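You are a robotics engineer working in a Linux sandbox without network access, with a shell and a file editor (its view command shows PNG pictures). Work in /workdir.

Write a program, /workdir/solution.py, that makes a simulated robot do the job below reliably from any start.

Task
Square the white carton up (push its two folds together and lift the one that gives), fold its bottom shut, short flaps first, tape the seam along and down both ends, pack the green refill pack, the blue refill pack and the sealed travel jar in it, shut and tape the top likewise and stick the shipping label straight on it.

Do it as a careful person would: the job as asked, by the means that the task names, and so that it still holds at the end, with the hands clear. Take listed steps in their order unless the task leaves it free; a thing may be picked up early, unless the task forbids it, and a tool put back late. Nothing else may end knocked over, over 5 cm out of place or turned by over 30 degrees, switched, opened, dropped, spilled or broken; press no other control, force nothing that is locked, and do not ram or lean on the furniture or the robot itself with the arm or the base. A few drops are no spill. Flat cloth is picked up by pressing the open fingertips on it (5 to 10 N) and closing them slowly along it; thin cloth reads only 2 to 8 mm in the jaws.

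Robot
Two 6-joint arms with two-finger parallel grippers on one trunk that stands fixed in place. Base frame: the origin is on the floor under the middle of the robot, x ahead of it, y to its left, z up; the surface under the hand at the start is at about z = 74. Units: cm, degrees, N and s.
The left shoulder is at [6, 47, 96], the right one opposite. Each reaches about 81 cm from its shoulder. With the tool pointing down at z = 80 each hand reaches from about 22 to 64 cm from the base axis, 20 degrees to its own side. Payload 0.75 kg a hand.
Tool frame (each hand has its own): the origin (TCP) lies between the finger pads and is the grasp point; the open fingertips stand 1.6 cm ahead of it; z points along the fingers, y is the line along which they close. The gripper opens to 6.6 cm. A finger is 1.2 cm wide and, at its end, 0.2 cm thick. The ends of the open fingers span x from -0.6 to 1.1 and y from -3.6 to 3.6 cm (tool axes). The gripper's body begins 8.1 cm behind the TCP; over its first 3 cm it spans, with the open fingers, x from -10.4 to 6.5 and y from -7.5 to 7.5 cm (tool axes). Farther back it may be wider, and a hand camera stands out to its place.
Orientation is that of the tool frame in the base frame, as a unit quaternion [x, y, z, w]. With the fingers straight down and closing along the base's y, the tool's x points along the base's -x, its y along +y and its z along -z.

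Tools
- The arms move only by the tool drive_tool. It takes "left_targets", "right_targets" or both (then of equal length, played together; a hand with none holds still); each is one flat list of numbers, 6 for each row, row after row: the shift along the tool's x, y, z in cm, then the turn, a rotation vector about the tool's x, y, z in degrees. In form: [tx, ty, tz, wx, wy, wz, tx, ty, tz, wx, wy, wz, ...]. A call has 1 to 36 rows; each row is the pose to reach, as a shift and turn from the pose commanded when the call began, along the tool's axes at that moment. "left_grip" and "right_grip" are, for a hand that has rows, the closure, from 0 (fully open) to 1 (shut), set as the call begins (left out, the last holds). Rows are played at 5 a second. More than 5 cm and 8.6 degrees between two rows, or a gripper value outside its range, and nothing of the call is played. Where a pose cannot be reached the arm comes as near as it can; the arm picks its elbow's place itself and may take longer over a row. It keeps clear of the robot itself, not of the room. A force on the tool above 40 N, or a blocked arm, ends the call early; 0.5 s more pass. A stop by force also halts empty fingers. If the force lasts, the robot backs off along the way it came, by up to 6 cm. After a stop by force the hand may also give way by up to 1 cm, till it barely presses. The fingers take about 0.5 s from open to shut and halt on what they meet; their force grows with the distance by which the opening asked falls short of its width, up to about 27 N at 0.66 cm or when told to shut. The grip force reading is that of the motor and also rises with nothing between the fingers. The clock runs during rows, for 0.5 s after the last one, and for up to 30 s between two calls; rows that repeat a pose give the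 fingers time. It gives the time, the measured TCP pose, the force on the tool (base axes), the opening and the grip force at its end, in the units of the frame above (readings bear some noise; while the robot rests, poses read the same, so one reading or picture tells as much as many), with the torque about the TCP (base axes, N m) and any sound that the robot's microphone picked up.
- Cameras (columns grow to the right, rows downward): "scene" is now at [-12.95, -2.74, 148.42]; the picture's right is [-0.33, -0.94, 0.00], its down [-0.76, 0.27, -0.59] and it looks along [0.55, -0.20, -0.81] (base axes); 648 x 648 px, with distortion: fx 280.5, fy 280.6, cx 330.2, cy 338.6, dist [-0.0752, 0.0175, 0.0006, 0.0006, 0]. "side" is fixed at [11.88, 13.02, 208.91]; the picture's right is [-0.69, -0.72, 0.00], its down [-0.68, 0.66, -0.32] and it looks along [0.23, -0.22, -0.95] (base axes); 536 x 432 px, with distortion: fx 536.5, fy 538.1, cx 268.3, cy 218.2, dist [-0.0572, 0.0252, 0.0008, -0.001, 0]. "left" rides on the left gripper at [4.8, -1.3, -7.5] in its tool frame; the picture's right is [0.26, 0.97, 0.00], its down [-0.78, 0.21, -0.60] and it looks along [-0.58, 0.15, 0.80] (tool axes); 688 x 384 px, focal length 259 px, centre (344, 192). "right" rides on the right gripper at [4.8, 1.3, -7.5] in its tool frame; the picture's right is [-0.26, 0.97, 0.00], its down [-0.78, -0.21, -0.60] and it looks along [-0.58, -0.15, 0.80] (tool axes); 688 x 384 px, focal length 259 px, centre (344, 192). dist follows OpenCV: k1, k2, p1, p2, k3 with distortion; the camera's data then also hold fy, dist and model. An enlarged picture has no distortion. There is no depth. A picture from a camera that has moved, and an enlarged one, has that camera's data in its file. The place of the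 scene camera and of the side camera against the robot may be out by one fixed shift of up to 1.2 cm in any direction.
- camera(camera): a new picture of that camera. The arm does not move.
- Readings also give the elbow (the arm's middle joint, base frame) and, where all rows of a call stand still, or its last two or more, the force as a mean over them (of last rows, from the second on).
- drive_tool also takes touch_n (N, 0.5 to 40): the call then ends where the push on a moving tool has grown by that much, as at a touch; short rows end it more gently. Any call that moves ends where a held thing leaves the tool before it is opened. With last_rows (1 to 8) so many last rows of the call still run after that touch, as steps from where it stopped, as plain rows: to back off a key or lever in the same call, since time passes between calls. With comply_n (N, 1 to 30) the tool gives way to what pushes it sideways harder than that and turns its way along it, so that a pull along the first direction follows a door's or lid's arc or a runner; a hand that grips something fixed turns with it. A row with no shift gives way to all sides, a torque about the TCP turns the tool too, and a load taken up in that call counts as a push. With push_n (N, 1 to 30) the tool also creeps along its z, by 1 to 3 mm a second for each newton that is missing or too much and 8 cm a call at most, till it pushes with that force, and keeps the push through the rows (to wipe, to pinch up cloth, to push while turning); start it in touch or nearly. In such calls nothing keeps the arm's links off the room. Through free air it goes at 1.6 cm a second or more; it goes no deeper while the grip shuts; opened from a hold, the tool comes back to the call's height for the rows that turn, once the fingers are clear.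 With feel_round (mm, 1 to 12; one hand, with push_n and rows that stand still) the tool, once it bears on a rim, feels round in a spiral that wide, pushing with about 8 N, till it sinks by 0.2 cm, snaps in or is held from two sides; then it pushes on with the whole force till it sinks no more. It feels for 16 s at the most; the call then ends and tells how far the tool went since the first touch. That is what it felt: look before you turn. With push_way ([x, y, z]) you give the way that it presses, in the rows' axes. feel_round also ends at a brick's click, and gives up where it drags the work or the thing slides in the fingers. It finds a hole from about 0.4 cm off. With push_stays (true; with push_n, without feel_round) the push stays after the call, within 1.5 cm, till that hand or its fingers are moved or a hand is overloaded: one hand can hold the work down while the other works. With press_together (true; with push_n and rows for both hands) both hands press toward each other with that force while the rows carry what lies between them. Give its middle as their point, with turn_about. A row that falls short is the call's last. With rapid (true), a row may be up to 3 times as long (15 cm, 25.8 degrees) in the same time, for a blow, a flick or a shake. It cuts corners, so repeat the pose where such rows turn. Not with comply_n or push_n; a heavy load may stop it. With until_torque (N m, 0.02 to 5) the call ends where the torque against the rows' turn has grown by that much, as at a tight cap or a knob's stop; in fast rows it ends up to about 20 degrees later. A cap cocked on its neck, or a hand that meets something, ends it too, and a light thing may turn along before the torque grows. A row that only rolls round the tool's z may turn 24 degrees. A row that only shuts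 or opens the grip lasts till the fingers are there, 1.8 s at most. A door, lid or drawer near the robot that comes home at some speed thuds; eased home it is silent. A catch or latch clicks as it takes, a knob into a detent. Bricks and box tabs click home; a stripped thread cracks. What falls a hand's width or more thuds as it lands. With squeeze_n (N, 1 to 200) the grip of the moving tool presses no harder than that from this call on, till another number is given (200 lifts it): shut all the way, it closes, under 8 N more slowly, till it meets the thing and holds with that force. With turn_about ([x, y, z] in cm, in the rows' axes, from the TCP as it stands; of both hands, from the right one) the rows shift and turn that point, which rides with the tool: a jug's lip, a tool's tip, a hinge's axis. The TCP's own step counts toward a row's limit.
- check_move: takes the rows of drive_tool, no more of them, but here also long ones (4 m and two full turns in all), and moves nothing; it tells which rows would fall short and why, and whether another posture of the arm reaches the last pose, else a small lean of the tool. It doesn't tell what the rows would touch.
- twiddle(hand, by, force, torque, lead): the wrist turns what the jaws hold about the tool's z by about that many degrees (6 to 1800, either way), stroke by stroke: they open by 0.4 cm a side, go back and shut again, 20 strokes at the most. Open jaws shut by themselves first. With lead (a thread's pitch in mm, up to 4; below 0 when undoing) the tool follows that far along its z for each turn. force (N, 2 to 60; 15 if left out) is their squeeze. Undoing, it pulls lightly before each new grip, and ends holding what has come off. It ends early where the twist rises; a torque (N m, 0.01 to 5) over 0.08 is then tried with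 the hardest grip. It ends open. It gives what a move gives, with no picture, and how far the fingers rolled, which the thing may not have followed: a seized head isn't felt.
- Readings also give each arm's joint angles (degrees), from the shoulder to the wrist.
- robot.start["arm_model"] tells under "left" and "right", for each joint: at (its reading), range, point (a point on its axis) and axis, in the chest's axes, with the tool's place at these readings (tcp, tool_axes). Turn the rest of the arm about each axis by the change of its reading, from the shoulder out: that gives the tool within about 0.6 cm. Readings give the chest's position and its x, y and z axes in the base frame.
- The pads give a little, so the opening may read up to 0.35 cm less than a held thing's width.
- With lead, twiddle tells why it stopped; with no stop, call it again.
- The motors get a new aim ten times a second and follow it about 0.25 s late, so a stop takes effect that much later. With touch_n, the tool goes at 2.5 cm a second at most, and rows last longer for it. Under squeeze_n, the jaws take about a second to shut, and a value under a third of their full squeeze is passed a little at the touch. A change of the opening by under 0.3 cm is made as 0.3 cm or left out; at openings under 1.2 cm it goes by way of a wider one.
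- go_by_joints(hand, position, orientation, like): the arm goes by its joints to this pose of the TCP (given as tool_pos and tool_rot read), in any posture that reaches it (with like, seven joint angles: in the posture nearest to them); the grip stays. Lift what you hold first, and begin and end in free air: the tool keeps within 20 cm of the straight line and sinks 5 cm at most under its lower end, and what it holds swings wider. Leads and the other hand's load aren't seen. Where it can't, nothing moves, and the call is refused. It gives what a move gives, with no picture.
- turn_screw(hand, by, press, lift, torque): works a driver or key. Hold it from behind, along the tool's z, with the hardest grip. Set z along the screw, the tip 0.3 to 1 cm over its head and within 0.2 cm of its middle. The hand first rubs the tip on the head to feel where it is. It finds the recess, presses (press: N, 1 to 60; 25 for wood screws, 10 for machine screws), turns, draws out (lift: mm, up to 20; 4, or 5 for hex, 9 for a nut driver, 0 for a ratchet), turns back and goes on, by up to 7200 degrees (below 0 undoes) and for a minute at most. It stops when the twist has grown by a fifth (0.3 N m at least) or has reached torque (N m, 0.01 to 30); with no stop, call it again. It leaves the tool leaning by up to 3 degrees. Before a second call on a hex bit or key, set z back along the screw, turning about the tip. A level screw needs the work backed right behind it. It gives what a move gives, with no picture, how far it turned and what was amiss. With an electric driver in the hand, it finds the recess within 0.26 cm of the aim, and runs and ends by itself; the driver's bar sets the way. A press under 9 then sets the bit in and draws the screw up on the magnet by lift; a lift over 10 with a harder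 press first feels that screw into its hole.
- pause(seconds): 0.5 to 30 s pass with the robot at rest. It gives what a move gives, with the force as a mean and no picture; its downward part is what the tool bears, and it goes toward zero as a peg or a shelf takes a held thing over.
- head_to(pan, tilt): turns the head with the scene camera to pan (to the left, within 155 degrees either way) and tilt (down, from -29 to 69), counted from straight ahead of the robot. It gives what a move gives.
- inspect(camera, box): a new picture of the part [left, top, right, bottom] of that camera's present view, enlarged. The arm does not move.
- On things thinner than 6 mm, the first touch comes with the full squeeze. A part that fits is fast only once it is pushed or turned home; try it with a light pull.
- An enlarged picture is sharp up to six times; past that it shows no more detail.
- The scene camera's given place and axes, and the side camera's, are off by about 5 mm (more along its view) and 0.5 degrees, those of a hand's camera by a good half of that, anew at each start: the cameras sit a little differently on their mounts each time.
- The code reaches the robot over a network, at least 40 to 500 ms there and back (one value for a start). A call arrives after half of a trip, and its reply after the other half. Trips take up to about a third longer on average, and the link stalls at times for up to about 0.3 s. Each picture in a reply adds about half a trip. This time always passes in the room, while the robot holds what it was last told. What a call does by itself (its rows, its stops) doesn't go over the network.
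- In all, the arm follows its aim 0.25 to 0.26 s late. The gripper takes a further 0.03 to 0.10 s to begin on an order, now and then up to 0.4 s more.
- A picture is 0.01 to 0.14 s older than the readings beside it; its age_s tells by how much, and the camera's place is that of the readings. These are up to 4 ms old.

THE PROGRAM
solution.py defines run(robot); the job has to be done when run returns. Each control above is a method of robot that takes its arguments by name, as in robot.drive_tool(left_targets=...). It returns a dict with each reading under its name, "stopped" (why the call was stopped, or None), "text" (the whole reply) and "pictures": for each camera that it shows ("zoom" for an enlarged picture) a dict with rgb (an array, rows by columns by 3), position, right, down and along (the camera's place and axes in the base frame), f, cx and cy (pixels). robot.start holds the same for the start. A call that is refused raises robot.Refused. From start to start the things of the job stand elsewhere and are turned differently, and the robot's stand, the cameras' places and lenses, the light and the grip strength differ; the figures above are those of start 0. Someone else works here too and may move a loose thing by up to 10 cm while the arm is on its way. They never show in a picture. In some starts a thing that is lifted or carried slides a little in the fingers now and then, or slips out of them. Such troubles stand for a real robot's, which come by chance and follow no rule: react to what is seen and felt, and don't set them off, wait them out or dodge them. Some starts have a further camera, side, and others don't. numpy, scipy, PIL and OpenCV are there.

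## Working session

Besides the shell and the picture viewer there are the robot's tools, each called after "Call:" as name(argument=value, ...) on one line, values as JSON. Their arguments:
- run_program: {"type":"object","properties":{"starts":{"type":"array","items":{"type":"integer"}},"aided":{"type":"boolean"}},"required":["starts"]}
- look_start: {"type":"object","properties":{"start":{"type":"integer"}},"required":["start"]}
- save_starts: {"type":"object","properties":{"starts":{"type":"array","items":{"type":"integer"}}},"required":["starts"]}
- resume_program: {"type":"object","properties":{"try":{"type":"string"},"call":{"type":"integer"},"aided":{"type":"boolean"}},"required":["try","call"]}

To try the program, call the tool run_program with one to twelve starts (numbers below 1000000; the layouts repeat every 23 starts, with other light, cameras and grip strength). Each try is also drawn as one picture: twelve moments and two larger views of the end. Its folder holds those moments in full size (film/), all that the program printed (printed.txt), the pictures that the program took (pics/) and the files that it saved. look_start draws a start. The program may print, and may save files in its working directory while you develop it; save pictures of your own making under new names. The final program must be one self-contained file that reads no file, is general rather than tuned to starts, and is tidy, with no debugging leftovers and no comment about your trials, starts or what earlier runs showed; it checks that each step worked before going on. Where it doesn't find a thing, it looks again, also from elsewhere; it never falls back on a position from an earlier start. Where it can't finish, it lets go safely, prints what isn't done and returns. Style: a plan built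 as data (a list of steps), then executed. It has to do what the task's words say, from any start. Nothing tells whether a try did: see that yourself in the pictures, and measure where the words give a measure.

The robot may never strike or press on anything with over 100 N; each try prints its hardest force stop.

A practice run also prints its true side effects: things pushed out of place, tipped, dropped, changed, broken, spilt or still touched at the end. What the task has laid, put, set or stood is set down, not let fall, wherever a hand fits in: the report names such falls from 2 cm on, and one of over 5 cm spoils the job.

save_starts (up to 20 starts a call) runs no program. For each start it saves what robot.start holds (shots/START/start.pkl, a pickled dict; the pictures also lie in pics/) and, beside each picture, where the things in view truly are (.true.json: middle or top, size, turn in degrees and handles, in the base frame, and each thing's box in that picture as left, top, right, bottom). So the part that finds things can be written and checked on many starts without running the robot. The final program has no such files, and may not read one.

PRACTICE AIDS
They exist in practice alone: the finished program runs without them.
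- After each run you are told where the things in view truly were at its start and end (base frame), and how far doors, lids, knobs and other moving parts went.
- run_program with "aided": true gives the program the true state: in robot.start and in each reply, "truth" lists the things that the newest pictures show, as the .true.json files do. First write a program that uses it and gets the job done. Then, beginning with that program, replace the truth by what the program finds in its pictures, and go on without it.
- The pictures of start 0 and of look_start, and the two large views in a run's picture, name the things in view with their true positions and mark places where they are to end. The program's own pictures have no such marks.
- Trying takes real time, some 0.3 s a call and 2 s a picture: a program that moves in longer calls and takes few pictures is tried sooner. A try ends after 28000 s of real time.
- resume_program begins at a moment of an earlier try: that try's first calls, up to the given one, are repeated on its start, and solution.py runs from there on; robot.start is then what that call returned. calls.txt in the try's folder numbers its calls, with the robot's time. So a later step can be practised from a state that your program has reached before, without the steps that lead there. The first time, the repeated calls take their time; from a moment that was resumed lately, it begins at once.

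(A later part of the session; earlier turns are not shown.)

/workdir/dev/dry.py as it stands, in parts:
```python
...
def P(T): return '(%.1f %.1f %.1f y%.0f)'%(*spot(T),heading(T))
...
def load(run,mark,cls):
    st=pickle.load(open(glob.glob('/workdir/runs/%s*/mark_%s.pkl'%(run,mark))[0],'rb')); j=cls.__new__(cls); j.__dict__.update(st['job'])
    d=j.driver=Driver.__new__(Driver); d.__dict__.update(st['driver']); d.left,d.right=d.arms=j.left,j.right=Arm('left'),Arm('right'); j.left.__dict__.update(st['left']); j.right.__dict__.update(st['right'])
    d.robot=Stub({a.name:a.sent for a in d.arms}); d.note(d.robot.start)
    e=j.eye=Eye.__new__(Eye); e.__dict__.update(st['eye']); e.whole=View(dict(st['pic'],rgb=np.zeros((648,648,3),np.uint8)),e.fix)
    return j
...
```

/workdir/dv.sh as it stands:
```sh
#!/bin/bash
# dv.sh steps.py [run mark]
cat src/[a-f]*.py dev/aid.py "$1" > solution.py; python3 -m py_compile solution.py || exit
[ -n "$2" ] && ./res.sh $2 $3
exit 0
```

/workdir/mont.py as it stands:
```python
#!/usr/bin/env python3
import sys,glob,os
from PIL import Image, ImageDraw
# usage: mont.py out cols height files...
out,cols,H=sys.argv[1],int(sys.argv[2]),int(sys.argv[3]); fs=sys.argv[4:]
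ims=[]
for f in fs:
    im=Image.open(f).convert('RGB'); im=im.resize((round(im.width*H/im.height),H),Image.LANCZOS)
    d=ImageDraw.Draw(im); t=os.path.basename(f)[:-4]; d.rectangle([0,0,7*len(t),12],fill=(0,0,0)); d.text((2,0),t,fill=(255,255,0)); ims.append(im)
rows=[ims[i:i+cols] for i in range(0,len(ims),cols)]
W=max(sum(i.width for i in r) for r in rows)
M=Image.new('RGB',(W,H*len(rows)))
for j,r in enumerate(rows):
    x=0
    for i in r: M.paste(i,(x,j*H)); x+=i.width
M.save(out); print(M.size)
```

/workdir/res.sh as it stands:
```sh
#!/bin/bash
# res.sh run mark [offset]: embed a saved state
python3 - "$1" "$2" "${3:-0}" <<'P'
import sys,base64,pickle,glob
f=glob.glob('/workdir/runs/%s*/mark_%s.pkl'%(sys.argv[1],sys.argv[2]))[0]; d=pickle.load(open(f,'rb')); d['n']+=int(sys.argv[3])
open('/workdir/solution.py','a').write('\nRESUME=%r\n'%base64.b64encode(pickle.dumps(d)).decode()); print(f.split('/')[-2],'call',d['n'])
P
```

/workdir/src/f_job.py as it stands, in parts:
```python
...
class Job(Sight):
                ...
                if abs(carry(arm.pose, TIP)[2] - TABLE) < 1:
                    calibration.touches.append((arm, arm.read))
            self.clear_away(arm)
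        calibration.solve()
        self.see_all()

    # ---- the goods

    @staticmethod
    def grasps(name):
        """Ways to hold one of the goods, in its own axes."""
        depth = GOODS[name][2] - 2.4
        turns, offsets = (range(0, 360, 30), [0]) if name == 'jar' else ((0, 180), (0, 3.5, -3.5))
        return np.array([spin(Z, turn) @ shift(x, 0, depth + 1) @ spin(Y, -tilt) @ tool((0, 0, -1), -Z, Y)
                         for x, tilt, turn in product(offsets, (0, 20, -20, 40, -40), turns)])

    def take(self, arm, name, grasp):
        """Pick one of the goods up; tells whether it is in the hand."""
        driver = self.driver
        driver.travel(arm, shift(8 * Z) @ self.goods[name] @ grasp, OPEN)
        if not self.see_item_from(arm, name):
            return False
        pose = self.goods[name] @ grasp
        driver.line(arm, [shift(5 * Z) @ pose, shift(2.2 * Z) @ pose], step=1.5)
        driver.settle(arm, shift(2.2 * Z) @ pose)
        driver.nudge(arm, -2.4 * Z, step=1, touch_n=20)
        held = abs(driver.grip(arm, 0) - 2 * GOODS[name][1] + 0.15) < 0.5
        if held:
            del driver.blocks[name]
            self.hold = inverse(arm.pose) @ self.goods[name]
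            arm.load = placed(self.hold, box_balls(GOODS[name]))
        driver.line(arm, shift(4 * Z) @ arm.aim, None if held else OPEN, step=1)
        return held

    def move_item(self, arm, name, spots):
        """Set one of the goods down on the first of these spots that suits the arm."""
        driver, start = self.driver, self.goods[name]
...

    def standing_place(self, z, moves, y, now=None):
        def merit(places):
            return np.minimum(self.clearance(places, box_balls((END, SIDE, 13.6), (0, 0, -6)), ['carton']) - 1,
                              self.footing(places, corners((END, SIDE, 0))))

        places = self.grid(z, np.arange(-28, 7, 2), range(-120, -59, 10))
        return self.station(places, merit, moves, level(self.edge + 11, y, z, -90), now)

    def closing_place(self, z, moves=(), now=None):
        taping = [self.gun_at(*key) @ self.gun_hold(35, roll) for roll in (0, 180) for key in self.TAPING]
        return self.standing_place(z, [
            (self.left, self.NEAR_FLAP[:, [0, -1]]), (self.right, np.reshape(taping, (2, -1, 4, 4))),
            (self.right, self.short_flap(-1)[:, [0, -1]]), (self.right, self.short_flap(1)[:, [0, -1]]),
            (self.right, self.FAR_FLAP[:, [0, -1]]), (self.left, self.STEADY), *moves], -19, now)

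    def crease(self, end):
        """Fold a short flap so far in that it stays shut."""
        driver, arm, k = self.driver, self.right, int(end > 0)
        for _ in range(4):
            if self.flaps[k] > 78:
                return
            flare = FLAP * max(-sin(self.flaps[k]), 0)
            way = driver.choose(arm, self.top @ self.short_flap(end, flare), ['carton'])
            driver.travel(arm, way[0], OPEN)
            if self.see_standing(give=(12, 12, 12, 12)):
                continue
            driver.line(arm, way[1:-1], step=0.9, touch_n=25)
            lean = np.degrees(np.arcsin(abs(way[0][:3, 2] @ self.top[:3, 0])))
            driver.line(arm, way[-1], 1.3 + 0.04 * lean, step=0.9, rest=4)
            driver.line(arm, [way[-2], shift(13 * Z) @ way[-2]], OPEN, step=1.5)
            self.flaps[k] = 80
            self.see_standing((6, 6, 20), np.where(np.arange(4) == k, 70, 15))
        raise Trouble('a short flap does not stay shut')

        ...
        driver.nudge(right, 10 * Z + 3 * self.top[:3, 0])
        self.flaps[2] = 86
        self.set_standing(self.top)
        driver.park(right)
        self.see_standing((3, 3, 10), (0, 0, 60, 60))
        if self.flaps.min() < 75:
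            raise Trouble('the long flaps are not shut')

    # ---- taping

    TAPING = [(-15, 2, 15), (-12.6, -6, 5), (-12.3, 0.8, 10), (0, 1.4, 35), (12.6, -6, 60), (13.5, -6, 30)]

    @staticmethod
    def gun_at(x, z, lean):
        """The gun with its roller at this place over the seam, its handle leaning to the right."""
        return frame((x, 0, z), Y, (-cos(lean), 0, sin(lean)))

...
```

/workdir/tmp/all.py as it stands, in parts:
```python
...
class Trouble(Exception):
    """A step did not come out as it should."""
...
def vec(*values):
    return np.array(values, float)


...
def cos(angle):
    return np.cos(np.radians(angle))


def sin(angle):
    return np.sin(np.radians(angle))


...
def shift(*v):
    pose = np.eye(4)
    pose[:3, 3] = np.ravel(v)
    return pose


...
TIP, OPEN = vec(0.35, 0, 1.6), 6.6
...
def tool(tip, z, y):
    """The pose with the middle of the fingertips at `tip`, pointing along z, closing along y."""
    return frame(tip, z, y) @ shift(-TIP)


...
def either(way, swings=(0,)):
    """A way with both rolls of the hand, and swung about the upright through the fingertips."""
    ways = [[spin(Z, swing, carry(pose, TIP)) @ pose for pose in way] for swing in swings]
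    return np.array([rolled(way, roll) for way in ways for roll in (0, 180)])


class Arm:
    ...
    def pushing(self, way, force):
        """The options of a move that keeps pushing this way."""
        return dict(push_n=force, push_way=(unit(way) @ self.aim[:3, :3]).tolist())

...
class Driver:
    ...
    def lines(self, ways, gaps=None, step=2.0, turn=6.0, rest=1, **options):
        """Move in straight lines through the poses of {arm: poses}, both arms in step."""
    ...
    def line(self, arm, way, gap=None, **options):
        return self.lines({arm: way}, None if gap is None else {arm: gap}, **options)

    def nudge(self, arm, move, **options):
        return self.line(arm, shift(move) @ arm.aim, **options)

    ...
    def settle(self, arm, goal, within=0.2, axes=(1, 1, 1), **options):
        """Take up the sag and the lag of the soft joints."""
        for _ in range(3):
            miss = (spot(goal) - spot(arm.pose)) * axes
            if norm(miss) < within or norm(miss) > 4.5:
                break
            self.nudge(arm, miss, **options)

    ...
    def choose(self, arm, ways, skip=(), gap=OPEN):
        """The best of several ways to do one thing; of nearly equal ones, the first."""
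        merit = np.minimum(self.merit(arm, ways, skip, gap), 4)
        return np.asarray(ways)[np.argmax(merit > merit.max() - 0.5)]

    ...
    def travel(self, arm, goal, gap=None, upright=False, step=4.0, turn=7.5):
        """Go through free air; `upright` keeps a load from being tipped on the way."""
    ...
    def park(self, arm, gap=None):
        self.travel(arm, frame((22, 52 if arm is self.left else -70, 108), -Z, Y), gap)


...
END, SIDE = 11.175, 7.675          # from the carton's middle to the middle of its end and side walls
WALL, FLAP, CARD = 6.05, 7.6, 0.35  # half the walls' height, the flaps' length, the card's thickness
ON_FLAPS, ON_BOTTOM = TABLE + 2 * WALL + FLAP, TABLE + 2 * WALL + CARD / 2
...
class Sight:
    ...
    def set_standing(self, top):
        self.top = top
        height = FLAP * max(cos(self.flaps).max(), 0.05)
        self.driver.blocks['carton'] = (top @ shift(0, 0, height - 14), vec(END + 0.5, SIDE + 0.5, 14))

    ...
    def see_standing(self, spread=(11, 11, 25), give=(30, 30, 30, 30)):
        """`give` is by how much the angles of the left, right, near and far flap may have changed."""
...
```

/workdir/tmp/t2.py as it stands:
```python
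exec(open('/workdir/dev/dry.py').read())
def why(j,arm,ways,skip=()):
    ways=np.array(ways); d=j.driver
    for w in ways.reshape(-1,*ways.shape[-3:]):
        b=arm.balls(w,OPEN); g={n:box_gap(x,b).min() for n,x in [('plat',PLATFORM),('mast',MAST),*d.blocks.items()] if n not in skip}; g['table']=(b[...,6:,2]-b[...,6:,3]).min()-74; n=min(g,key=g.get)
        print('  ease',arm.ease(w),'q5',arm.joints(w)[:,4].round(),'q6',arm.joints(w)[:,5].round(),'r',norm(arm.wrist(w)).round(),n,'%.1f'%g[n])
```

```bash
cd /workdir && for r in runs/053* runs/054* runs/055* runs/056* runs/057* runs/058* runs/059*; do echo "=== $r  $(for e in dev/e3[0-9].py; do grep -qF "$(tail -1 $e)" $r/solution.py && echo -n "$e "; done)"; cat $r/printed.txt | sed -e "s/'//g" -e 's/ u \[[^]]*\]//; s/ v \[[^]]*\]//' -e 's/, [a-z]tf: -\?[0-9]*//g; s/, [lrb]w: /,w /g' | cut -c1-130; done | head -130
```

```text
=== runs/053_start16  dev/e33.py dev/e34.py 
    box [ 34.75 -17.9   87.6 ] yaw -94 {bbf: 0,w 102, fbf: 0, lbf: 0,w 78, rbf: 0,w 78}
clampR [(1, np.float64(57.428513686405964), array([ 0.96, -0.28, -0.  ])), (-1, np.float64(47.17842063428466), array([-0.96,  0.28
clampR t=235.9 r [ 36.18 -30.06  93.76] err [-0.07 -0.1  -0.14] [-0.1  0.4 -0.3] F [-3.9, -1.5, 1.6] T [0.24, -0.34, -0.07] w 0.31
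    box [ 34.6 -18.5  87.6] yaw -94 {bbf: 0,w 99, fbf: 0, lbf: 0,w 81, rbf: 0,w 81}
    box [ 32.8  -16.05  87.65] yaw -95 {bbf: 0,w 93, fbf: 0, lbf: 0,w 87, rbf: 0,w 87}
MARK held 216
    box [ 33.25 -16.25  87.6 ] yaw -97 {bbf: 0,w 90, fbf: 0, lbf: 112,w 90, rbf: 0,w 90}
lsweep t=244.3 l [26.   -7.8  93.17] err [-0.23 -0.13  0.18] [-0.1 -0.3 -0.7] F [0.4, -1.1, 6.5] T [0.02, 0.04, -0.31] w 4.65 q [ 
lsweep t=244.3 r [ 34.25 -27.55  93.74] err [ 0.09 -0.27 -0.16] [-0.4  0.2  0.3] F [-0.8, -3.1, 3.6] T [0.02, -0.18, 0.14] w 0.31 
    box [ 33.   -16.15  87.6 ] yaw -96 {bbf: 0,w 91, fbf: 0, lbf: 112,w 89, rbf: 0,w 89}
clamp t=251.2 l [26.17 -7.76 93.12] err [-0.06 -0.09  0.13] [-0.4  0.5  0.3] F [0.3, 0.2, 6.3] T [0.06, -0.07, 0.1] w 0.28 q [ 61 
    box [ 33.   -16.15  87.65] yaw -96 {bbf: 0,w 91, fbf: 0, lbf: 112,w 89, rbf: 0,w 89}
MARK clamp 232
fork [(1, np.float64(0.04990308171409197)), (-1, np.float64(37.73069068041323))]
    box [ 34.35 -14.6   87.6 ] yaw -89 {bbf: 1,w 87, fbf: 0, lbf: 112,w 93, rbf: 29,w 93}
sweep t=260.2 l [26.73 -7.56 93.13] err [0.5  0.11 0.14] [-0.3  1.5  1.5] F [-0.4, 3.1, 7.8] T [0.02, 0.33, 0.13] w 0.34 q [ 60  2
sweep t=260.2 r [ 40.3  -25.81  95.03] err [ 1.26 -2.15  0.73] [-1.1 -0.8 -0.7] F [2.9, -9.2, 18.3] T [-0.2, 0.56, 0.3] w 3.0 q [ 
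MARK sweep 238
    box [ 32.3 -14.7  87.5] yaw -89 {bbf: 6,w 87, fbf: 0, lbf: 112,w 93, rbf: 39,w 93}
roll t=264.4 l [24.73 -7.74 92.88] err [-1.5  -0.07 -0.11] [ 0.4  2.  -1. ] F [-10.6, 19.8, 13.0] T [0.04, -0.11, 0.72] w 0.39 q [
roll t=264.4 r [ 39.86 -27.45  95.88] err [ 3.04 -4.03  1.1 ] [-1.6 -1.3 -5.4] F [16.4, -14.9, 21.1] T [0.79, 2.19, 0.36] w 3.33 q
    box [ 31.25 -15.4   87.85] yaw -93 {bbf: 6,w 87, fbf: 0, lbf: 112,w 93, rbf: 39,w 93}
c t=268.0 r [ 35.88 -26.34  97.15] err [ 2.63 -3.32  0.03] [-2.6 -1.3 -4.6] F [13.1, -12.7, 7.7] T [-0.2, 0.52, -0.04] w 3.16 q [ 
    box [ 31.7  -15.45  87.4 ] yaw -95 {bbf: 7,w 87, fbf: 0, lbf: 112,w 93, rbf: 64,w 93}
d t=271.5 r [ 36.04 -25.87  95.74] err [ 2.97 -2.87  1.64] [-1.  -4.4 -2.8] F [3.8, -16.9, 24.7] T [-0.66, -0.33, 0.28] w 3.28 q [
MARK far 253
=== runs/054_start16  dev/e33.py dev/e34.py 
    box [ 33.   -16.15  87.65] yaw -96 {bbf: 0,w 91, fbf: 0, lbf: 112,w 89, rbf: 0,w 89}
fork [(1, np.float64(0.04990308171409197)), (-1, np.float64(37.23280374864345))]
    box [ 33.7 -15.3  87.6] yaw -94 {bbf: 0,w 88, fbf: -1, lbf: 112,w 92, rbf: 106,w 92}
sweep t=260.9 r [ 28.77 -23.21  94.52] err [ 0.22 -0.21  0.32] [-0.2 -0.5 -0.3] F [1.1, 0.7, 12.1] T [-0.47, 0.07, 0.05] w 0.0 q [
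    box [ 33.7 -15.3  87.6] yaw -94 {bbf: 0,w 88, fbf: -1, lbf: 112,w 92, rbf: 56,w 92}
MARK creased 246
    box [ 33.7 -15.3  87.6] yaw -94 {bbf: 0,w 88, fbf: -1, lbf: 112,w 92, rbf: 105,w 92}
fork t=268.4 r [ 40.04 -22.77  94.45] err [ 0.   -0.21  0.2 ] [-0.2  0.   0.2] F [0.7, -0.5, 10.3] T [-0.24, 0.36, 0.0] w 3.02 q [
    box [ 33.   -15.55  87.9 ] yaw -95 {bbf: 26,w 87, fbf: -1, lbf: 112,w 93, rbf: 112,w 93}
roll t=272.2 r [ 38.62 -23.52  94.18] err [ 0.8  -1.12 -0.55] [-0.4  0.5 -2.8] F [9.6, 5.0, 1.8] T [0.09, 0.46, -0.3] w 3.11 q [ 5
    box [ 31.65 -16.35  88.2 ] yaw -99 {bbf: 18,w 88, fbf: -1, lbf: 112,w 92, rbf: 88,w 92}
c t=275.8 r [ 35.1  -23.03  96.42] err [ 0.87 -0.88 -0.65] [-1.1 -0.  -1.5] F [8.5, 3.2, -1.1] T [0.05, -0.22, -0.01] w 3.11 q [ 4
    box [ 30.65 -16.75  87.6 ] yaw -102 {bbf: 11,w 88, fbf: -1, lbf: 112,w 92, rbf: 99,w 92}
d t=279.2 r [ 35.25 -23.17  94.51] err [ 1.2  -1.03  0.46] [-0.3 -2.  -1.5] F [1.8, -6.4, 11.1] T [-0.25, -0.36, 0.11] w 3.19 q [ 
MARK far 267
=== runs/055_start16  dev/e35.py 
    box [ 33.7  -15.3   87.65] yaw -94 {bbf: 0,w 88, fbf: -1, lbf: 112,w 92, rbf: 56,w 92}
    box [ 33.9  -15.25  87.6 ] yaw -93 {bbf: 0,w 89, fbf: -1, lbf: 112,w 91, rbf: 104,w 91}
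fork t=271.0 l [26.69 -7.59 93.12] err [0.46 0.08 0.13] [-0.4  1.1  1.2] F [0.5, 0.7, 6.7] T [0.07, 0.1, 0.1] w 0.28 q [ 60  26  9
fork t=271.0 r [ 40.44 -22.57  94.37] err [-0.1   0.03  0.07] [-0.2  0.1  0.2] F [-1.8, 0.6, 8.1] T [-0.18, 0.27, 0.01] w 1.37 q [
    box [ 33.75 -15.15  87.8 ] yaw -93 {bbf: 39,w 88, fbf: -1, lbf: 112,w 92, rbf: 107,w 92}
roll t=274.8 l [26.4  -7.67 93.1 ] err [ 0.17 -0.    0.11] [-0.4  1.   0.9] F [-1.2, 3.9, 7.6] T [-0.08, -0.1, 0.42] w 0.28 q [ 61
roll t=274.8 r [ 40.06 -23.43  93.69] err [ 0.42 -0.9  -0.95] [-0.7  1.  -2. ] F [8.5, 6.4, -0.3] T [-0.06, 0.45, -0.39] w 1.32 q 
    box [ 32.4  -16.    88.35] yaw -96 {bbf: 30,w 88, fbf: -1, lbf: 112,w 92, rbf: 87,w 92}
out t=277.9 l [25.18 -8.03 93.04] err [-1.05 -0.36  0.05] [-0.3 -0.5 -1.9] F [-3.4, 1.6, 6.2] T [-0.18, -0.31, 0.17] w 0.28 q [ 62
out t=277.9 r [ 37.53 -23.43  95.98] err [ 0.26 -1.06 -1.36] [-1.6  1.3 -1.7] F [4.3, -1.8, -7.1] T [0.21, 0.1, 0.11] w 1.2 q [ 54
MARK out 266
    box [ 31.05 -16.8   88.05] yaw -102 {bbf: 26,w 87, fbf: -1, lbf: 112,w 93, rbf: 78,w 93}
c t=281.1 l [24.7  -8.14 92.99] err [-1.53 -0.47  0.  ] [-0.2 -0.7 -2.7] F [-4.0, 2.6, 6.7] T [-0.14, -0.22, -0.09] w 0.31 q [ 62 
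c t=281.1 r [ 32.91 -22.98  97.51] err [ 0.7  -0.97 -0.22] [-0.8 -0.4 -1.3] F [1.4, -7.4, -0.7] T [0.04, -0.41, 0.04] w 4.14 q [ 4
    box [ 30.55 -16.9   87.55] yaw -103 {bbf: 18,w 88, fbf: -1, lbf: 112,w 92, rbf: 90,w 92}
d t=284.3 l [24.6  -8.16 93.  ] err [-1.63 -0.49  0.01] [-0.2 -0.2 -2.4] F [-4.0, 2.2, 6.8] T [0.03, -0.04, -0.27] w 0.34 q [ 62  
d t=284.3 r [ 34.66 -22.9   95.35] err [ 1.16 -0.8   1.08] [ 0.5 -2.6 -1.4] F [-2.5, -8.4, 17.3] T [-0.24, -0.9, 0.05] w 4.12 q [ 
MARK far 276
=== runs/056_start16  dev/e36.py 
    box [ 33.7  -15.3   87.65] yaw -94 {bbf: 0,w 88, fbf: -1, lbf: 112,w 92, rbf: 56,w 92}
[ 0.45  0.76 -0.47] [-0.45 -0.76 -0.47]
    box [ 33.1  -15.25  87.6 ] yaw -95 {bbf: 0,w 90, fbf: -1, lbf: 118,w 90, rbf: 112,w 90}
fork t=276.2 l [25.72 -7.07 92.64] err [-1.24 -0.52 -1.05] [ 0.6  0.6 -1.5] F [4.4, -12.4, 0.7] T [0.18, 0.1, -0.35] w 1.26 q [ 61
fork t=276.2 r [ 40.94 -24.07  94.26] err [ 0.5  -0.02  0.67] [ 1.3  2.3 -3. ] F [0.5, 0.5, 13.4] T [-0.32, 0.33, -0.46] w 1.68 q 
MARK forks 257
    box [ 32.85 -14.9   87.6 ] yaw -95 {bbf: 15,w 92, fbf: 9, lbf: 106,w 88, rbf: 99,w 88}
25 t=279.2 l [26.08 -6.58 93.98] err [-0.54 -0.21  0.16] [-0.7 -2.2 -1.4] F [-5.9, 2.8, 6.2] T [0.39, -1.1, 0.56] w 1.37 q [ 55  3
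25 t=279.2 r [ 40.69 -24.45  95.37] err [ 1.11 -0.32  1.55] [ 3.2  2.2 -4.1] F [6.7, -2.2, 23.4] T [-0.8, 1.25, 0.05] w 1.46 q [ 1
    box [ 32.25 -14.9   87.6 ] yaw -100 {bbf: 31,w 88, fbf: 29, lbf: 92,w 92, rbf: 88,w 92}
45 t=282.3 l [26.84 -6.72 95.19] err [-0.96 -0.24  0.28] [-0.8 -1.2 -1.6] F [-9.7, 10.6, 9.4] T [0.4, -0.9, 0.39] w 1.29 q [ 51  3
45 t=282.3 r [ 39.68 -24.76  96.  ] err [ 1.28 -0.74  1.09] [ 1.7 -0.5 -2.5] F [12.0, -1.3, 12.1] T [-0.42, 0.45, 0.27] w 1.15 q [
    box [ 31.8  -15.05  87.6 ] yaw -109 {bbf: 42,w 88, fbf: 42, lbf: 92,w 92, rbf: 88,w 92}
    box [ 31.75 -14.95  87.65] yaw -109 {bbf: 46,w 88, fbf: 48, lbf: 89,w 92, rbf: 89,w 92}
60 t=288.1 l [28.85 -6.62 95.82] err [-1.61 -0.5  -0.07] [-0.4 -0.4 -2. ] F [-6.8, 3.4, 5.8] T [-0.21, -0.02, -0.22] w 0.5 q [ 48 
60 t=288.1 r [ 36.91 -25.36  96.4 ] err [ 1.17 -0.98  0.51] [ 2.6  1.4 -3.5] F [8.1, -3.4, 1.5] T [0.88, -0.33, -0.21] w 0.81 q [ 
MARK r60 276
=== runs/057_start16  dev/e37.py 
    box [ 31.75 -14.95  87.65] yaw -109 {bbf: 46,w 88, fbf: 48, lbf: 89,w 92, rbf: 89,w 92}
TEXT [stopped in row 5 (right hand): the force on the tool passed its limit at 53 N (the readings are from after the stop); the co
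    box [ 32.05 -14.95  87.65] yaw -108 {bbf: 50,w 88, fbf: 49, lbf: 98,w 92, rbf: 103,w 92}
72 t=291.5 l [29.04 -6.61 95.76] err [0. 0. 0.] [0. 0. 0.] F [-1.1, 1.6, 3.9] T [1.63, -1.73, 0.45] w 0.45 q [ 48  45  68  78  79 
72 t=291.5 r [ 37.14 -25.58  96.28] err [0. 0. 0.] [0. 0. 0.] F [-1.4, -1.5, 7.1] T [-2.1, 1.97, 0.26] w 0.67 q [ 22  -4 153 148  
    box [ 31.4  -15.35  87.8 ] yaw -109 {bbf: 26,w 89, fbf: 49, lbf: 86,w 91, rbf: 87,w 91}
    box [ 31.25 -15.2   87.6 ] yaw -110 {bbf: 90,w 89, fbf: 50, lbf: 90,w 91, rbf: 90,w 91}
far t=303.9 l [28.7  -6.61 95.73] err [-0.34  0.   -0.03] [-0.8 -1.3 -1.1] F [0.7, 1.6, 0.6] T [0.24, -0.66, -0.38] w 0.42 q [ 48 
far t=303.9 r [ 32.84 -22.09  96.02] err [ 1.27 -0.18  2.24] [ 2.2 -2.9 -1.5] F [-3.5, -10.1, 26.4] T [-0.04, 0.04, 0.27] w 0.0 q 
    box [ 31.55 -14.85  87.6 ] yaw -115 {bbf: 90,w 89, fbf: 26, lbf: 90,w 91, rbf: 90,w 91}
MARK far 303
across t=320.0 l [ 32.89 -13.02  95.16] err [-0.15 -0.2   1.53] [-1.   0.2  0.4] F [-0.9, -0.6, 8.3] T [0.17, 0.1, 0.18] w 0.0 q [
    box [ 31.55 -14.85  87.6 ] yaw -116 {bbf: 90,w 88, fbf: 87, lbf: 90,w 92, rbf: 90,w 92}
    box [ 31.65 -14.95  87.6 ] yaw -116 {bbf: 90,w 88, fbf: 86, lbf: 90,w 92, rbf: 90,w 92}
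MARK held 315
=== runs/058_start16  dev/e38.py 
    box [ 31.65 -14.95  87.6 ] yaw -116 {bbf: 90,w 88, fbf: 87, lbf: 90,w 92, rbf: 90,w 92}
Traceback (most recent call last):
  File "solution.py", line 346, in run
    H,C=gunpose(b)
        ~~~~~~~^^^
  File "solution.py", line 163, in gunpose
    b.cam(side); t=b.tr[blue tape gun]; H=np.array(t[handles][0]); C=np.array(t[centre]); print(    gun,H,C-H,t[yaw],t[tilt]); ret
                     ~~~~^^^^^^^^^^^^^^^^^
KeyError: blue tape gun
=== runs/059_start16  dev/e38.py 
    box [ 31.65 -14.95  87.6 ] yaw -116 {bbf: 90,w 88, fbf: 87, lbf: 90,w 92, rbf: 90,w 92}
    gun not seen
    gun [ 39.8 -55.2  76.9] [7.7 5.5 0. ] 25.0 0
    gun [ 39.8 -55.2  76.9] [7.7 5.5 0. ] 25.0 0
    gun [ 34.3 -50.7 101.9] [-0.6  0.9 -9.5] -119.0 93
gun t=349.0 r [ 33.9  -49.97 103.06] err [-0.1   0.03 -0.94] [ 0.8  1.1 -0. ] F [4.2, -1.3, -8.4] T [0.09, -0.29, -0.04] w 2.18 q 
    box [ 31.65 -14.95  87.6 ] yaw -116 {bbf: 90,w 88, fbf: 87, lbf: 90,w 92, rbf: 90,w 92}
MARK gun 342
    gun [ 34.4 -41.  107.1] [-0.3  2.4 -9.2] 116.0 92
{name: blue tape gun, centre: [34.1, -38.6, 97.9], size: [30.7, 12.5, 5.8], yaw: 116.0, tilt: 92, foot_top_z: [82.1, 113.7], handl
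hang t=352.0 r [ 33.87 -40.55 108.66] err [-0.13 -0.27 -0.8 ] [-0.4  1.1 -0.3] F [-3.0, -0.2, -10.8] T [-0.13, -0.28, -0.05] w 2.1
```

```bash
cd /workdir && python3 - <<'E'
s=open('src/f_job.py').read()
a=s.index("    @staticmethod\n    def short_flap"); b=s.index("    def standing_place")
s=s[:a]+'''    @staticmethod
    def short_flap(end, flare=0.0):
        """Ways for the open hand to fold the short flap of one end (-1 left, 1 right) down, and to pinch it."""
        def way(lean):
            tips = [(12.6 + flare, 11), (12.4 + flare, 6.5), (10.6, 4.6), (9, 3), (7.6, 1), (7.2, -0.8), (7.4, -2.7)]
            gaps = [OPEN] * len(tips) + [1.2]
            across = vec(end * cos(lean), 0, -sin(lean))
            return [tool(vec(end * x, 0, z) + across * gap / 2, (-end * sin(lean), 0, -cos(lean)), X)
                    for (x, z), gap in zip(tips + [(END - 0.9, -2.7)], gaps)]

        leans = (0, 8, 16) if end < 0 else (0,)
        return np.concatenate([either(way(lean)) @ shift(-1.2, 0, 0) for lean in leans])

    FAR_FLAP = either([tool(tip, (-1, 0, -1), Y) for tip in (
        (0, 9.8, 10.5), (0, 9.4, 6.5), (0, 6.5, 5.2), (0.5, 4.6, 3.8), (2, 3.4, 2), (3, 3, 0.6))])
    NEAR_FLAP = either([tool(tip, (0.33, 0.71, -0.62), (1, -0.47, 0)) for tip in (
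        (0, -11, 9), (0, -9.4, 6.3), (0, -6.2, 5.5), (0, -4.2, 4.2), (-1, -2.4, 2.3), (-1.5, -1, 1.2),
        (-2, 1.4, 0.9), (-2, 1.4, 0.4))], (0, -20))
    STEADY = either([tool((-5, -5.5, z), (0.55, 0.55, -0.62), (1, -1, 0)) for z in (2.5, 0.4)], (0, -20))

'''+s[b:]
s=s.replace("(self.right, self.short_flap(-1)[:, [0, -1]])","(self.left, self.short_flap(-1)[:, [0, -1]])")
a=s.index("    def crease"); b=s.index("    # ---- taping")
s=s[:a]+'''    def fold_short_flaps(self):
        """Fold both at once, so that the carton stays put, and so far in that they stay shut."""
        driver = self.driver
        for _ in range(4):
            flares = FLAP * np.maximum(-sin(self.flaps), 0)
            ways = {arm: driver.choose(arm, self.top @ self.short_flap(-arm.side, flare), ['carton'])
                    for arm, flare in zip(driver.arms, flares)}
            for arm, way in ways.items():
                driver.travel(arm, way[0], OPEN)
            if self.see_standing(give=(12, 12, 12, 12)):
                continue
            driver.lines({arm: way[1:-1] for arm, way in ways.items()}, step=0.9, touch_n=25)
            driver.lines({arm: way[-1] for arm, way in ways.items()}, dict.fromkeys(ways, 1.2), step=0.9, rest=4)
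            self.see_standing((3, 3, 10), (0, 0, 9, 9))
            driver.lines({arm: [way[-2], shift(13 * Z) @ way[-2]] for arm, way in ways.items()},
                         dict.fromkeys(ways, OPEN), step=1.5)
            self.flaps[:2], self.shear = 80, 90
            self.see_standing((6, 6, 20), (70, 70, 15, 15))
            if self.flaps[:2].min() > 78:
                return
        raise Trouble('the short flaps do not stay shut')

    def fold_long_flaps(self):
        """Fold both at once; the left hand stays on the seam and holds them."""
        driver, left, right = self.driver, self.left, self.right
        near = driver.choose(left, self.top @ self.NEAR_FLAP, ['carton'], 0)
        far = driver.choose(right, self.top @ self.FAR_FLAP, ['carton'], 0)
        driver.travel(left, near[0], 0)
        driver.travel(right, far[0], 0)
        driver.lines({left: near[1:6], right: far[1:6]}, step=0.9, touch_n=25)
        driver.line(right, right.aim, rest=5, push_stays=True, **right.pushing(-Z, 7))
        self.flaps[2:] = 85
        self.see_standing((4, 4, 15), (0, 0, 30, 30))
        near = driver.choose(left, self.top @ self.NEAR_FLAP, ['carton'], 0)
        driver.line(left, near[-2], step=0.9, touch_n=25)
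        driver.settle(left, near[-2], 0.3, X + Y)
        driver.line(left, left.aim, rest=6, push_stays=True, **left.pushing(-Z, 12))
        driver.nudge(right, 10 * Z + 3 * self.top[:3, 0])
        self.set_standing(self.top)
        driver.park(right)
        self.see_standing((3, 3, 10), (0, 0, 60, 60))
        if self.flaps.min() < 75:
            raise Trouble('the long flaps are not shut')

'''+s[b:]
open('src/f_job.py','w').write(s)
E
cat > dev/s1.py <<'E'
STEPS=[('survey',),('clear_goods',),('drag_flat',),('square_up',),('stand_up',),('fold_short_flaps',),('fold_long_flaps',)]
LOUD=['fold_short_flaps','fold_long_flaps']
E
cat > tmp/t3.py <<'E'
exec(open('/workdir/tmp/t2.py').read())
j=load('095',5,Dry); print(P(j.top)); g=j.closing_place(ON_FLAPS); print(P(g),j.margin)
why(j,j.left,j.top@j.short_flap(-1)[:,[0,5,-1]],['carton']); why(j,j.right,j.top@j.short_flap(1)[:,[0,5,-1]],['carton'])
why(j,j.left,j.top@j.NEAR_FLAP[:,[0,-1]],['carton']); why(j,j.right,j.top@j.FAR_FLAP[:,[0,-1]],['carton'])
E
python3 tmp/t3.py; ./dv.sh dev/s1.py 095 5
```

```text
(32.4 -19.7 93.7 y-81)
(32.0 -16.0 93.7 y-90) 1.8309132429808486
  ease [-4.6 -4.9 -4. ] q5 [118. 107. 105.] q6 [104. 103. 103.] r [64. 64. 63.] plat 15.6
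  ease [-5.3 -5.6 -4.8] q5 [118. 107. 105.] q6 [-73. -74. -74.] r [64. 65. 64.] jar 16.9
  ease [-1.7 -1.9 -1.1] q5 [111.  99.  91.] q6 [104. 103. 104.] r [61. 61. 60.] plat 15.3
  ease [-2.5 -2.7 -1.9] q5 [111.  99.  98.] q6 [-73. -74. -74.] r [62. 62. 61.] jar 16.9
  ease [1.2 1.  1.8] q5 [87. 74. 71.] q6 [106. 105. 105.] r [58. 58. 57.] plat 15.0
  ease [0.4 0.2 1. ] q5 [89. 77. 73.] q6 [-71. -72. -72.] r [59. 59. 58.] plat 17.2
  ease [2.1 4.5 4.3] q5 [89. 67. 63.] q6 [-167. -157. -158.] r [42. 36. 35.] gun 17.0
  ease [ 9.1 14.6 14. ] q5 [90. 68. 64.] q6 [12. 21. 20.] r [45. 39. 38.] gun 16.9
  ease [-7.8 -2.9] q5 [90. 77.] q6 [113. 115.] r [67. 62.] plat 10.0
  ease [-8.1 -3.2] q5 [90. 77.] q6 [-67. -64.] r [67. 62.] mast 10.6
  ease [-2.8  1.7] q5 [75. 47.] q6 [129. 119.] r [62. 57.] plat 10.7
  ease [-3.2  1.3] q5 [76. 48.] q6 [-50. -59.] r [62. 58.] mast 12.4
  ease [12.  13.7] q5 [76. 63.] q6 [90. 70.] r [47. 36.] leaflet 16.5
  ease [11.7 13.8] q5 [76. 63.] q6 [ -89. -109.] r [47. 36.] leaflet 16.9
095_start12 call 181
```

```bash
cd /workdir && ls runs/069*/ runs/070*/ runs/074*/ | head -70; cat dev/gun0.py | cut -c1-220 | head -40; cat dev/viz.py | head -40 | cut -c1-200
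```

```text
runs/069_start16/:
calls.txt
film
film.png
mark_over.pkl
pics
printed.txt
solution.py
v01_over.json
v01_over.png
v02_down.json
v02_down.png
v03_pulled.json
v03_pulled.png
v04_up.json
v04_up.png

runs/070_start16/:
calls.txt
film
film.png
mark_pulled.pkl
pics
printed.txt
solution.py
v01_down.json
v01_down.png
v02_pulled.json
v02_pulled.png

runs/074_start16/:
calls.txt
film
film.png
pics
printed.txt
solution.py
v01_down.json
v01_down.png
v02_crease.json
v02_crease.png
v03_after.json
v03_after.png
def gunpose(b):
    b.tr.pop('blue tape gun',None)
    for c in('side','scene','right'):
        b.cam(c)
        if 'blue tape gun' in b.tr: break
    else: print('    gun not seen'); return None,None
    t=b.tr['blue tape gun']; H=np.array(t['handles'][0]); C=np.array(t['centre']); print('    gun',H,C-H,t['yaw'],t['tilt']); return H,C
def pickgun(b):
    H,C=gunpose(b)
    a=rot(Z,b.tr['blue tape gun']['yaw'])@X; bb=np.cross(Z,a)
    def tool(p): return frame(rot(bb,p)@a,bb)
    R=tool(90); P=H
    b.go(right=(P+Z*10,R),rg=0.2)
    b.go(right=(P,R),step=1.5)
    b.grip('right',1)
    N=H+a*24-Z*2.9
    def at(th): return N+rot(bb,th)@(P-N)
    b.go(right=[(at(t)+Z*1.5-a*t/70*(H[0]-24),tool(90-t/70*25)) for t in range(10,71,10)],step=1.5)
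    b.by(right=[0,0,4],step=1)
    b.go(right=(V(34,-50,104),DOWN),step=1.5,turn=4); gunpose(b)
O=V(0,-3.8,23.15)
def gun(roller,lean,yaw=0,side=0):
    R=rot(Z,yaw)@rot(Y,side)@rot(X,lean)@DOWN; return np.array(roller)-R@O,R
def press(b,h,d,F,step=0.4,n=14):
    d=unit(d)
    for i in range(n):
        b.by(**{h:d*step})
        if -np.array(b.last[h+'_contact_force'])@d>F: break
    b.rep('press',h)

def seek(b,h,d,step=0.5,n=16,back=0.0,verbose=False):
    d=unit(d); b.by(**{h:d*1.2},step=0.6); S=[b.pose(h)[0]@d]
    for i in range(n):
        b.by(**{h:d*step}); S.append(b.pose(h)[0]@d)
        if len(S)>2 and S[-1]-S[-3]<step*0.9: break
    print('seek',h,np.diff(S)); b.rep('seek',h)
    return b.pose(h)[0]
import json, numpy as np, cv2
from PIL import Image, ImageDraw
def load(f):
    f=f[:-4] if f.endswith('.png') else f
    p=json.load(open(f+'.json'))
    for k in('position','right','down','along'): p[k]=np.array(p[k],float)
    p['rgb']=np.array(Image.open(f+'.png').convert('RGB')); return p
def project(p,P):
    P=np.asarray(P,float)-p['position']
    a=P@p['right']/(P@p['along']); b=P@p['down']/(P@p['along'])
    if 'dist' in p:
        k1,k2,p1,p2,k3=p['dist']; r2=a*a+b*b; g=1+k1*r2+k2*r2*r2
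        a,b=a*g+2*p1*a*b+p2*(r2+2*a*a), b*g+p1*(r2+2*b*b)+2*p2*a*b
    return np.stack([p['f']*a+p['cx'],p.get('fy',p['f'])*b+p['cy']],-1)
def ray(p,uv):
    uv=np.asarray(uv,float)
    d=p['along']+((uv[...,0:1]-p['cx'])/p['f'])*p['right']+((uv[...,1:2]-p['cy'])/p['f'])*p['down']
    return d/np.linalg.norm(d,axis=-1,keepdims=True)
def onz(p,uv,z):
    d=ray(p,uv); return p['position']+d*((z-p['position'][2])/d[...,2:3])
def tri(obs):
    A=np.zeros((3,3)); b=np.zeros(3)
    for p,uv in obs:
        d=ray(p,uv); M=np.eye(3)-np.outer(d,d); A+=M; b+=M@p['position']
    return np.linalg.solve(A,b)
def ortho(p,z,x0,x1,y0,y1,s,grid=0):
    xs=np.arange(x1,x0,-1/s); ys=np.arange(y1,y0,-1/s)
    X,Y=np.meshgrid(xs,ys,indexing='ij')
    uv=project(p,np.stack([X,Y,np.full_like(X,z)],-1)).astype('f4')
    im=cv2.remap(p['rgb'],uv[...,0],uv[...,1],cv2.INTER_CUBIC)
    if grid:
        for x in range(int(np.ceil(x0)),int(x1)+1):
            if x%grid==0:
                cv2.putText(im,str(x),(0,int((x1-x)*s)),0,0.4,(255,0,0),1)
                for y in range(int(np.ceil(y0)),int(y1)+1):
                    if y%grid==0:
                        cv2.circle(im,(round((y1-y)*s),round((x1-x)*s)),1,(255,0,0),-1); cv2.putText(im,str(y),(int((y1-y)*s),10),0,0.35,(255,0,0),1)
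    return im
```

```bash
cd /workdir && python3 mont.py tmp/m.png 3 500 runs/069*/v01_over.png runs/069*/v02_down.png runs/069*/v03_pulled.png runs/069*/v04_up.png runs/070*/v01_down.png runs/070*/v02_pulled.png; cat runs/069*/printed.txt runs/070*/printed.txt | grep -v "^    box" | cut -c1-190 | head -50
```

```text
(1500, 1000)
 roller u 34.0 w 20.4 h -10.9 lean -6 side -0 F [-6.1, 2.5, -11.0] err [-0.43  0.   -0.81] 
(4, 0, 4, 35) 47 (4, 0, -1, 35) 54 (10, 0, -1, 35) 44 (10, 0, -1, 25) 42 (13, 0, 4, 25) 32 over roller u 3.4 w 2.1 h 5.9 lean 39 side 4 F [-0.5, -3.5, -12.0] err [-0.33  0.   -0.82] 
MARK over 353
down roller u 4.6 w 0.2 h 1.9 lean 36 side 0 F [0.0, 6.3, 4.2] err [-0.19  0.14 -0.42] 
TEXT ['heard: rip']
down roller u 4.8 w 0.2 h 1.4 lean 38 side -0 F [0.7, 2.9, 6.9] err [-0.11 -0.03  0.1 ] 
down roller u 4.7 w 0.3 h 1.3 lean 42 side -0 F [0.2, 1.1, 10.1] err [ 0.03 -0.2   0.61] 
pull roller u 6.3 w 0.7 h 1.3 lean 40 side 1 F [-1.6, -3.2, -4.6] err [-0.08 -0.08  0.15] 
pull roller u 9.3 w 1.4 h 1.4 lean 40 side 2 F [2.7, 3.0, 5.0] err [0.01 0.09 0.26] 
up roller u 12.8 w 1.6 h 5.2 lean 26 side 3 F [-0.7, -3.0, -12.4] err [-0.32  0.01 -0.68] 
 roller u 3.3 w 2.6 h 6.0 lean 39 tilt -5.8 yaw 0.4 (ph -3.2 e 0.1) F [1.3, -4.8, -11.7] err [-0.33 -0.01 -0.79]
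 roller u 3.8 w 0.4 h 2.8 lean 35 tilt -0.1 yaw -0.9 (ph -3.0 e 0.1) F [-1.7, -4.9, -12.0] err [-0.23 -0.16 -0.77]
 roller u 3.2 w 0.5 h 2.7 lean 35 tilt -1.1 yaw 0.4 (ph -4.2 e 0.1) F [0.9, 5.2, 3.1] err [-0.   -0.   -0.43]
down roller u 3.6 w 0.1 h 1.9 lean 35 tilt 0.1 yaw -0.7 (ph -3.2 e 0.0) F [2.4, 5.4, 3.5] err [-0.03  0.01 -0.37]
down roller u 3.5 w 0.1 h 1.8 lean 36 tilt 0.0 yaw -0.3 (ph -4.0 e 0.1) F [1.6, 5.0, 5.4] err [ 0.01 -0.03 -0.18]
down roller u 3.7 w 0.2 h 1.6 lean 36 tilt -0.1 yaw -0.9 (ph -4.0 e 0.1) F [1.9, 4.2, 6.1] err [-0.04 -0.01 -0.09]
TEXT ['heard: rip']
down roller u 3.6 w 0.1 h 1.4 lean 37 tilt -0.2 yaw -0.5 (ph -4.5 e 0.3) F [2.3, 4.0, 6.1] err [-0.03 -0.01 -0.  ]
down roller u 3.7 w 0.0 h 1.3 lean 37 tilt 0.1 yaw -0.7 (ph -4.2 e 0.1) F [1.5, 3.1, 7.1] err [-0.08 -0.04  0.21]
pull roller u 4.3 w -0.0 h 1.4 lean 38 tilt -0.1 yaw -0.3 (ph -4.8 e 0.1) F [3.2, 5.1, 3.9] err [0.02 0.18 0.13]
pull roller u 5.2 w 0.0 h 1.4 lean 38 tilt -0.1 yaw -0.2 (ph -4.8 e 0.1) F [1.8, 4.4, 3.9] err [-0.07  0.15  0.09]
pull roller u 6.2 w -0.1 h 1.4 lean 38 tilt 1.1 yaw -2.0 (ph -2.5 e 0.0) F [2.9, 3.3, 4.6] err [-0.09  0.14  0.1 ]
pull roller u 7.1 w 0.0 h 1.4 lean 38 tilt 1.1 yaw -2.0 (ph -2.8 e 0.0) F [2.6, 4.7, 4.9] err [-0.09  0.15  0.04]
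pull roller u 8.2 w 0.1 h 1.4 lean 38 tilt 1.0 yaw -1.9 (ph -2.8 e 0.0) F [3.0, 4.1, 3.4] err [-0.1   0.12  0.02]
pull roller u 9.2 w -0.0 h 1.4 lean 38 tilt 1.0 yaw -1.9 (ph -2.5 e 0.0) F [3.0, 3.5, 4.6] err [-0.11  0.17  0.02]
pull roller u 10.0 w 0.0 h 1.4 lean 39 tilt 1.1 yaw -2.0 (ph -2.5 e 0.0) F [2.2, 1.7, 4.2] err [-0.12  0.12 -0.04]
MARK pulled 394
(13, np.float64(-0.01573746931282423), -1, 40) 28 (12, np.float64(-0.01573746931282423), -3, 45) -3 (12, np.float64(-0.01573746931282423), -5, 50) -31 (12, np.float64(-0.01573746931282423), 
```

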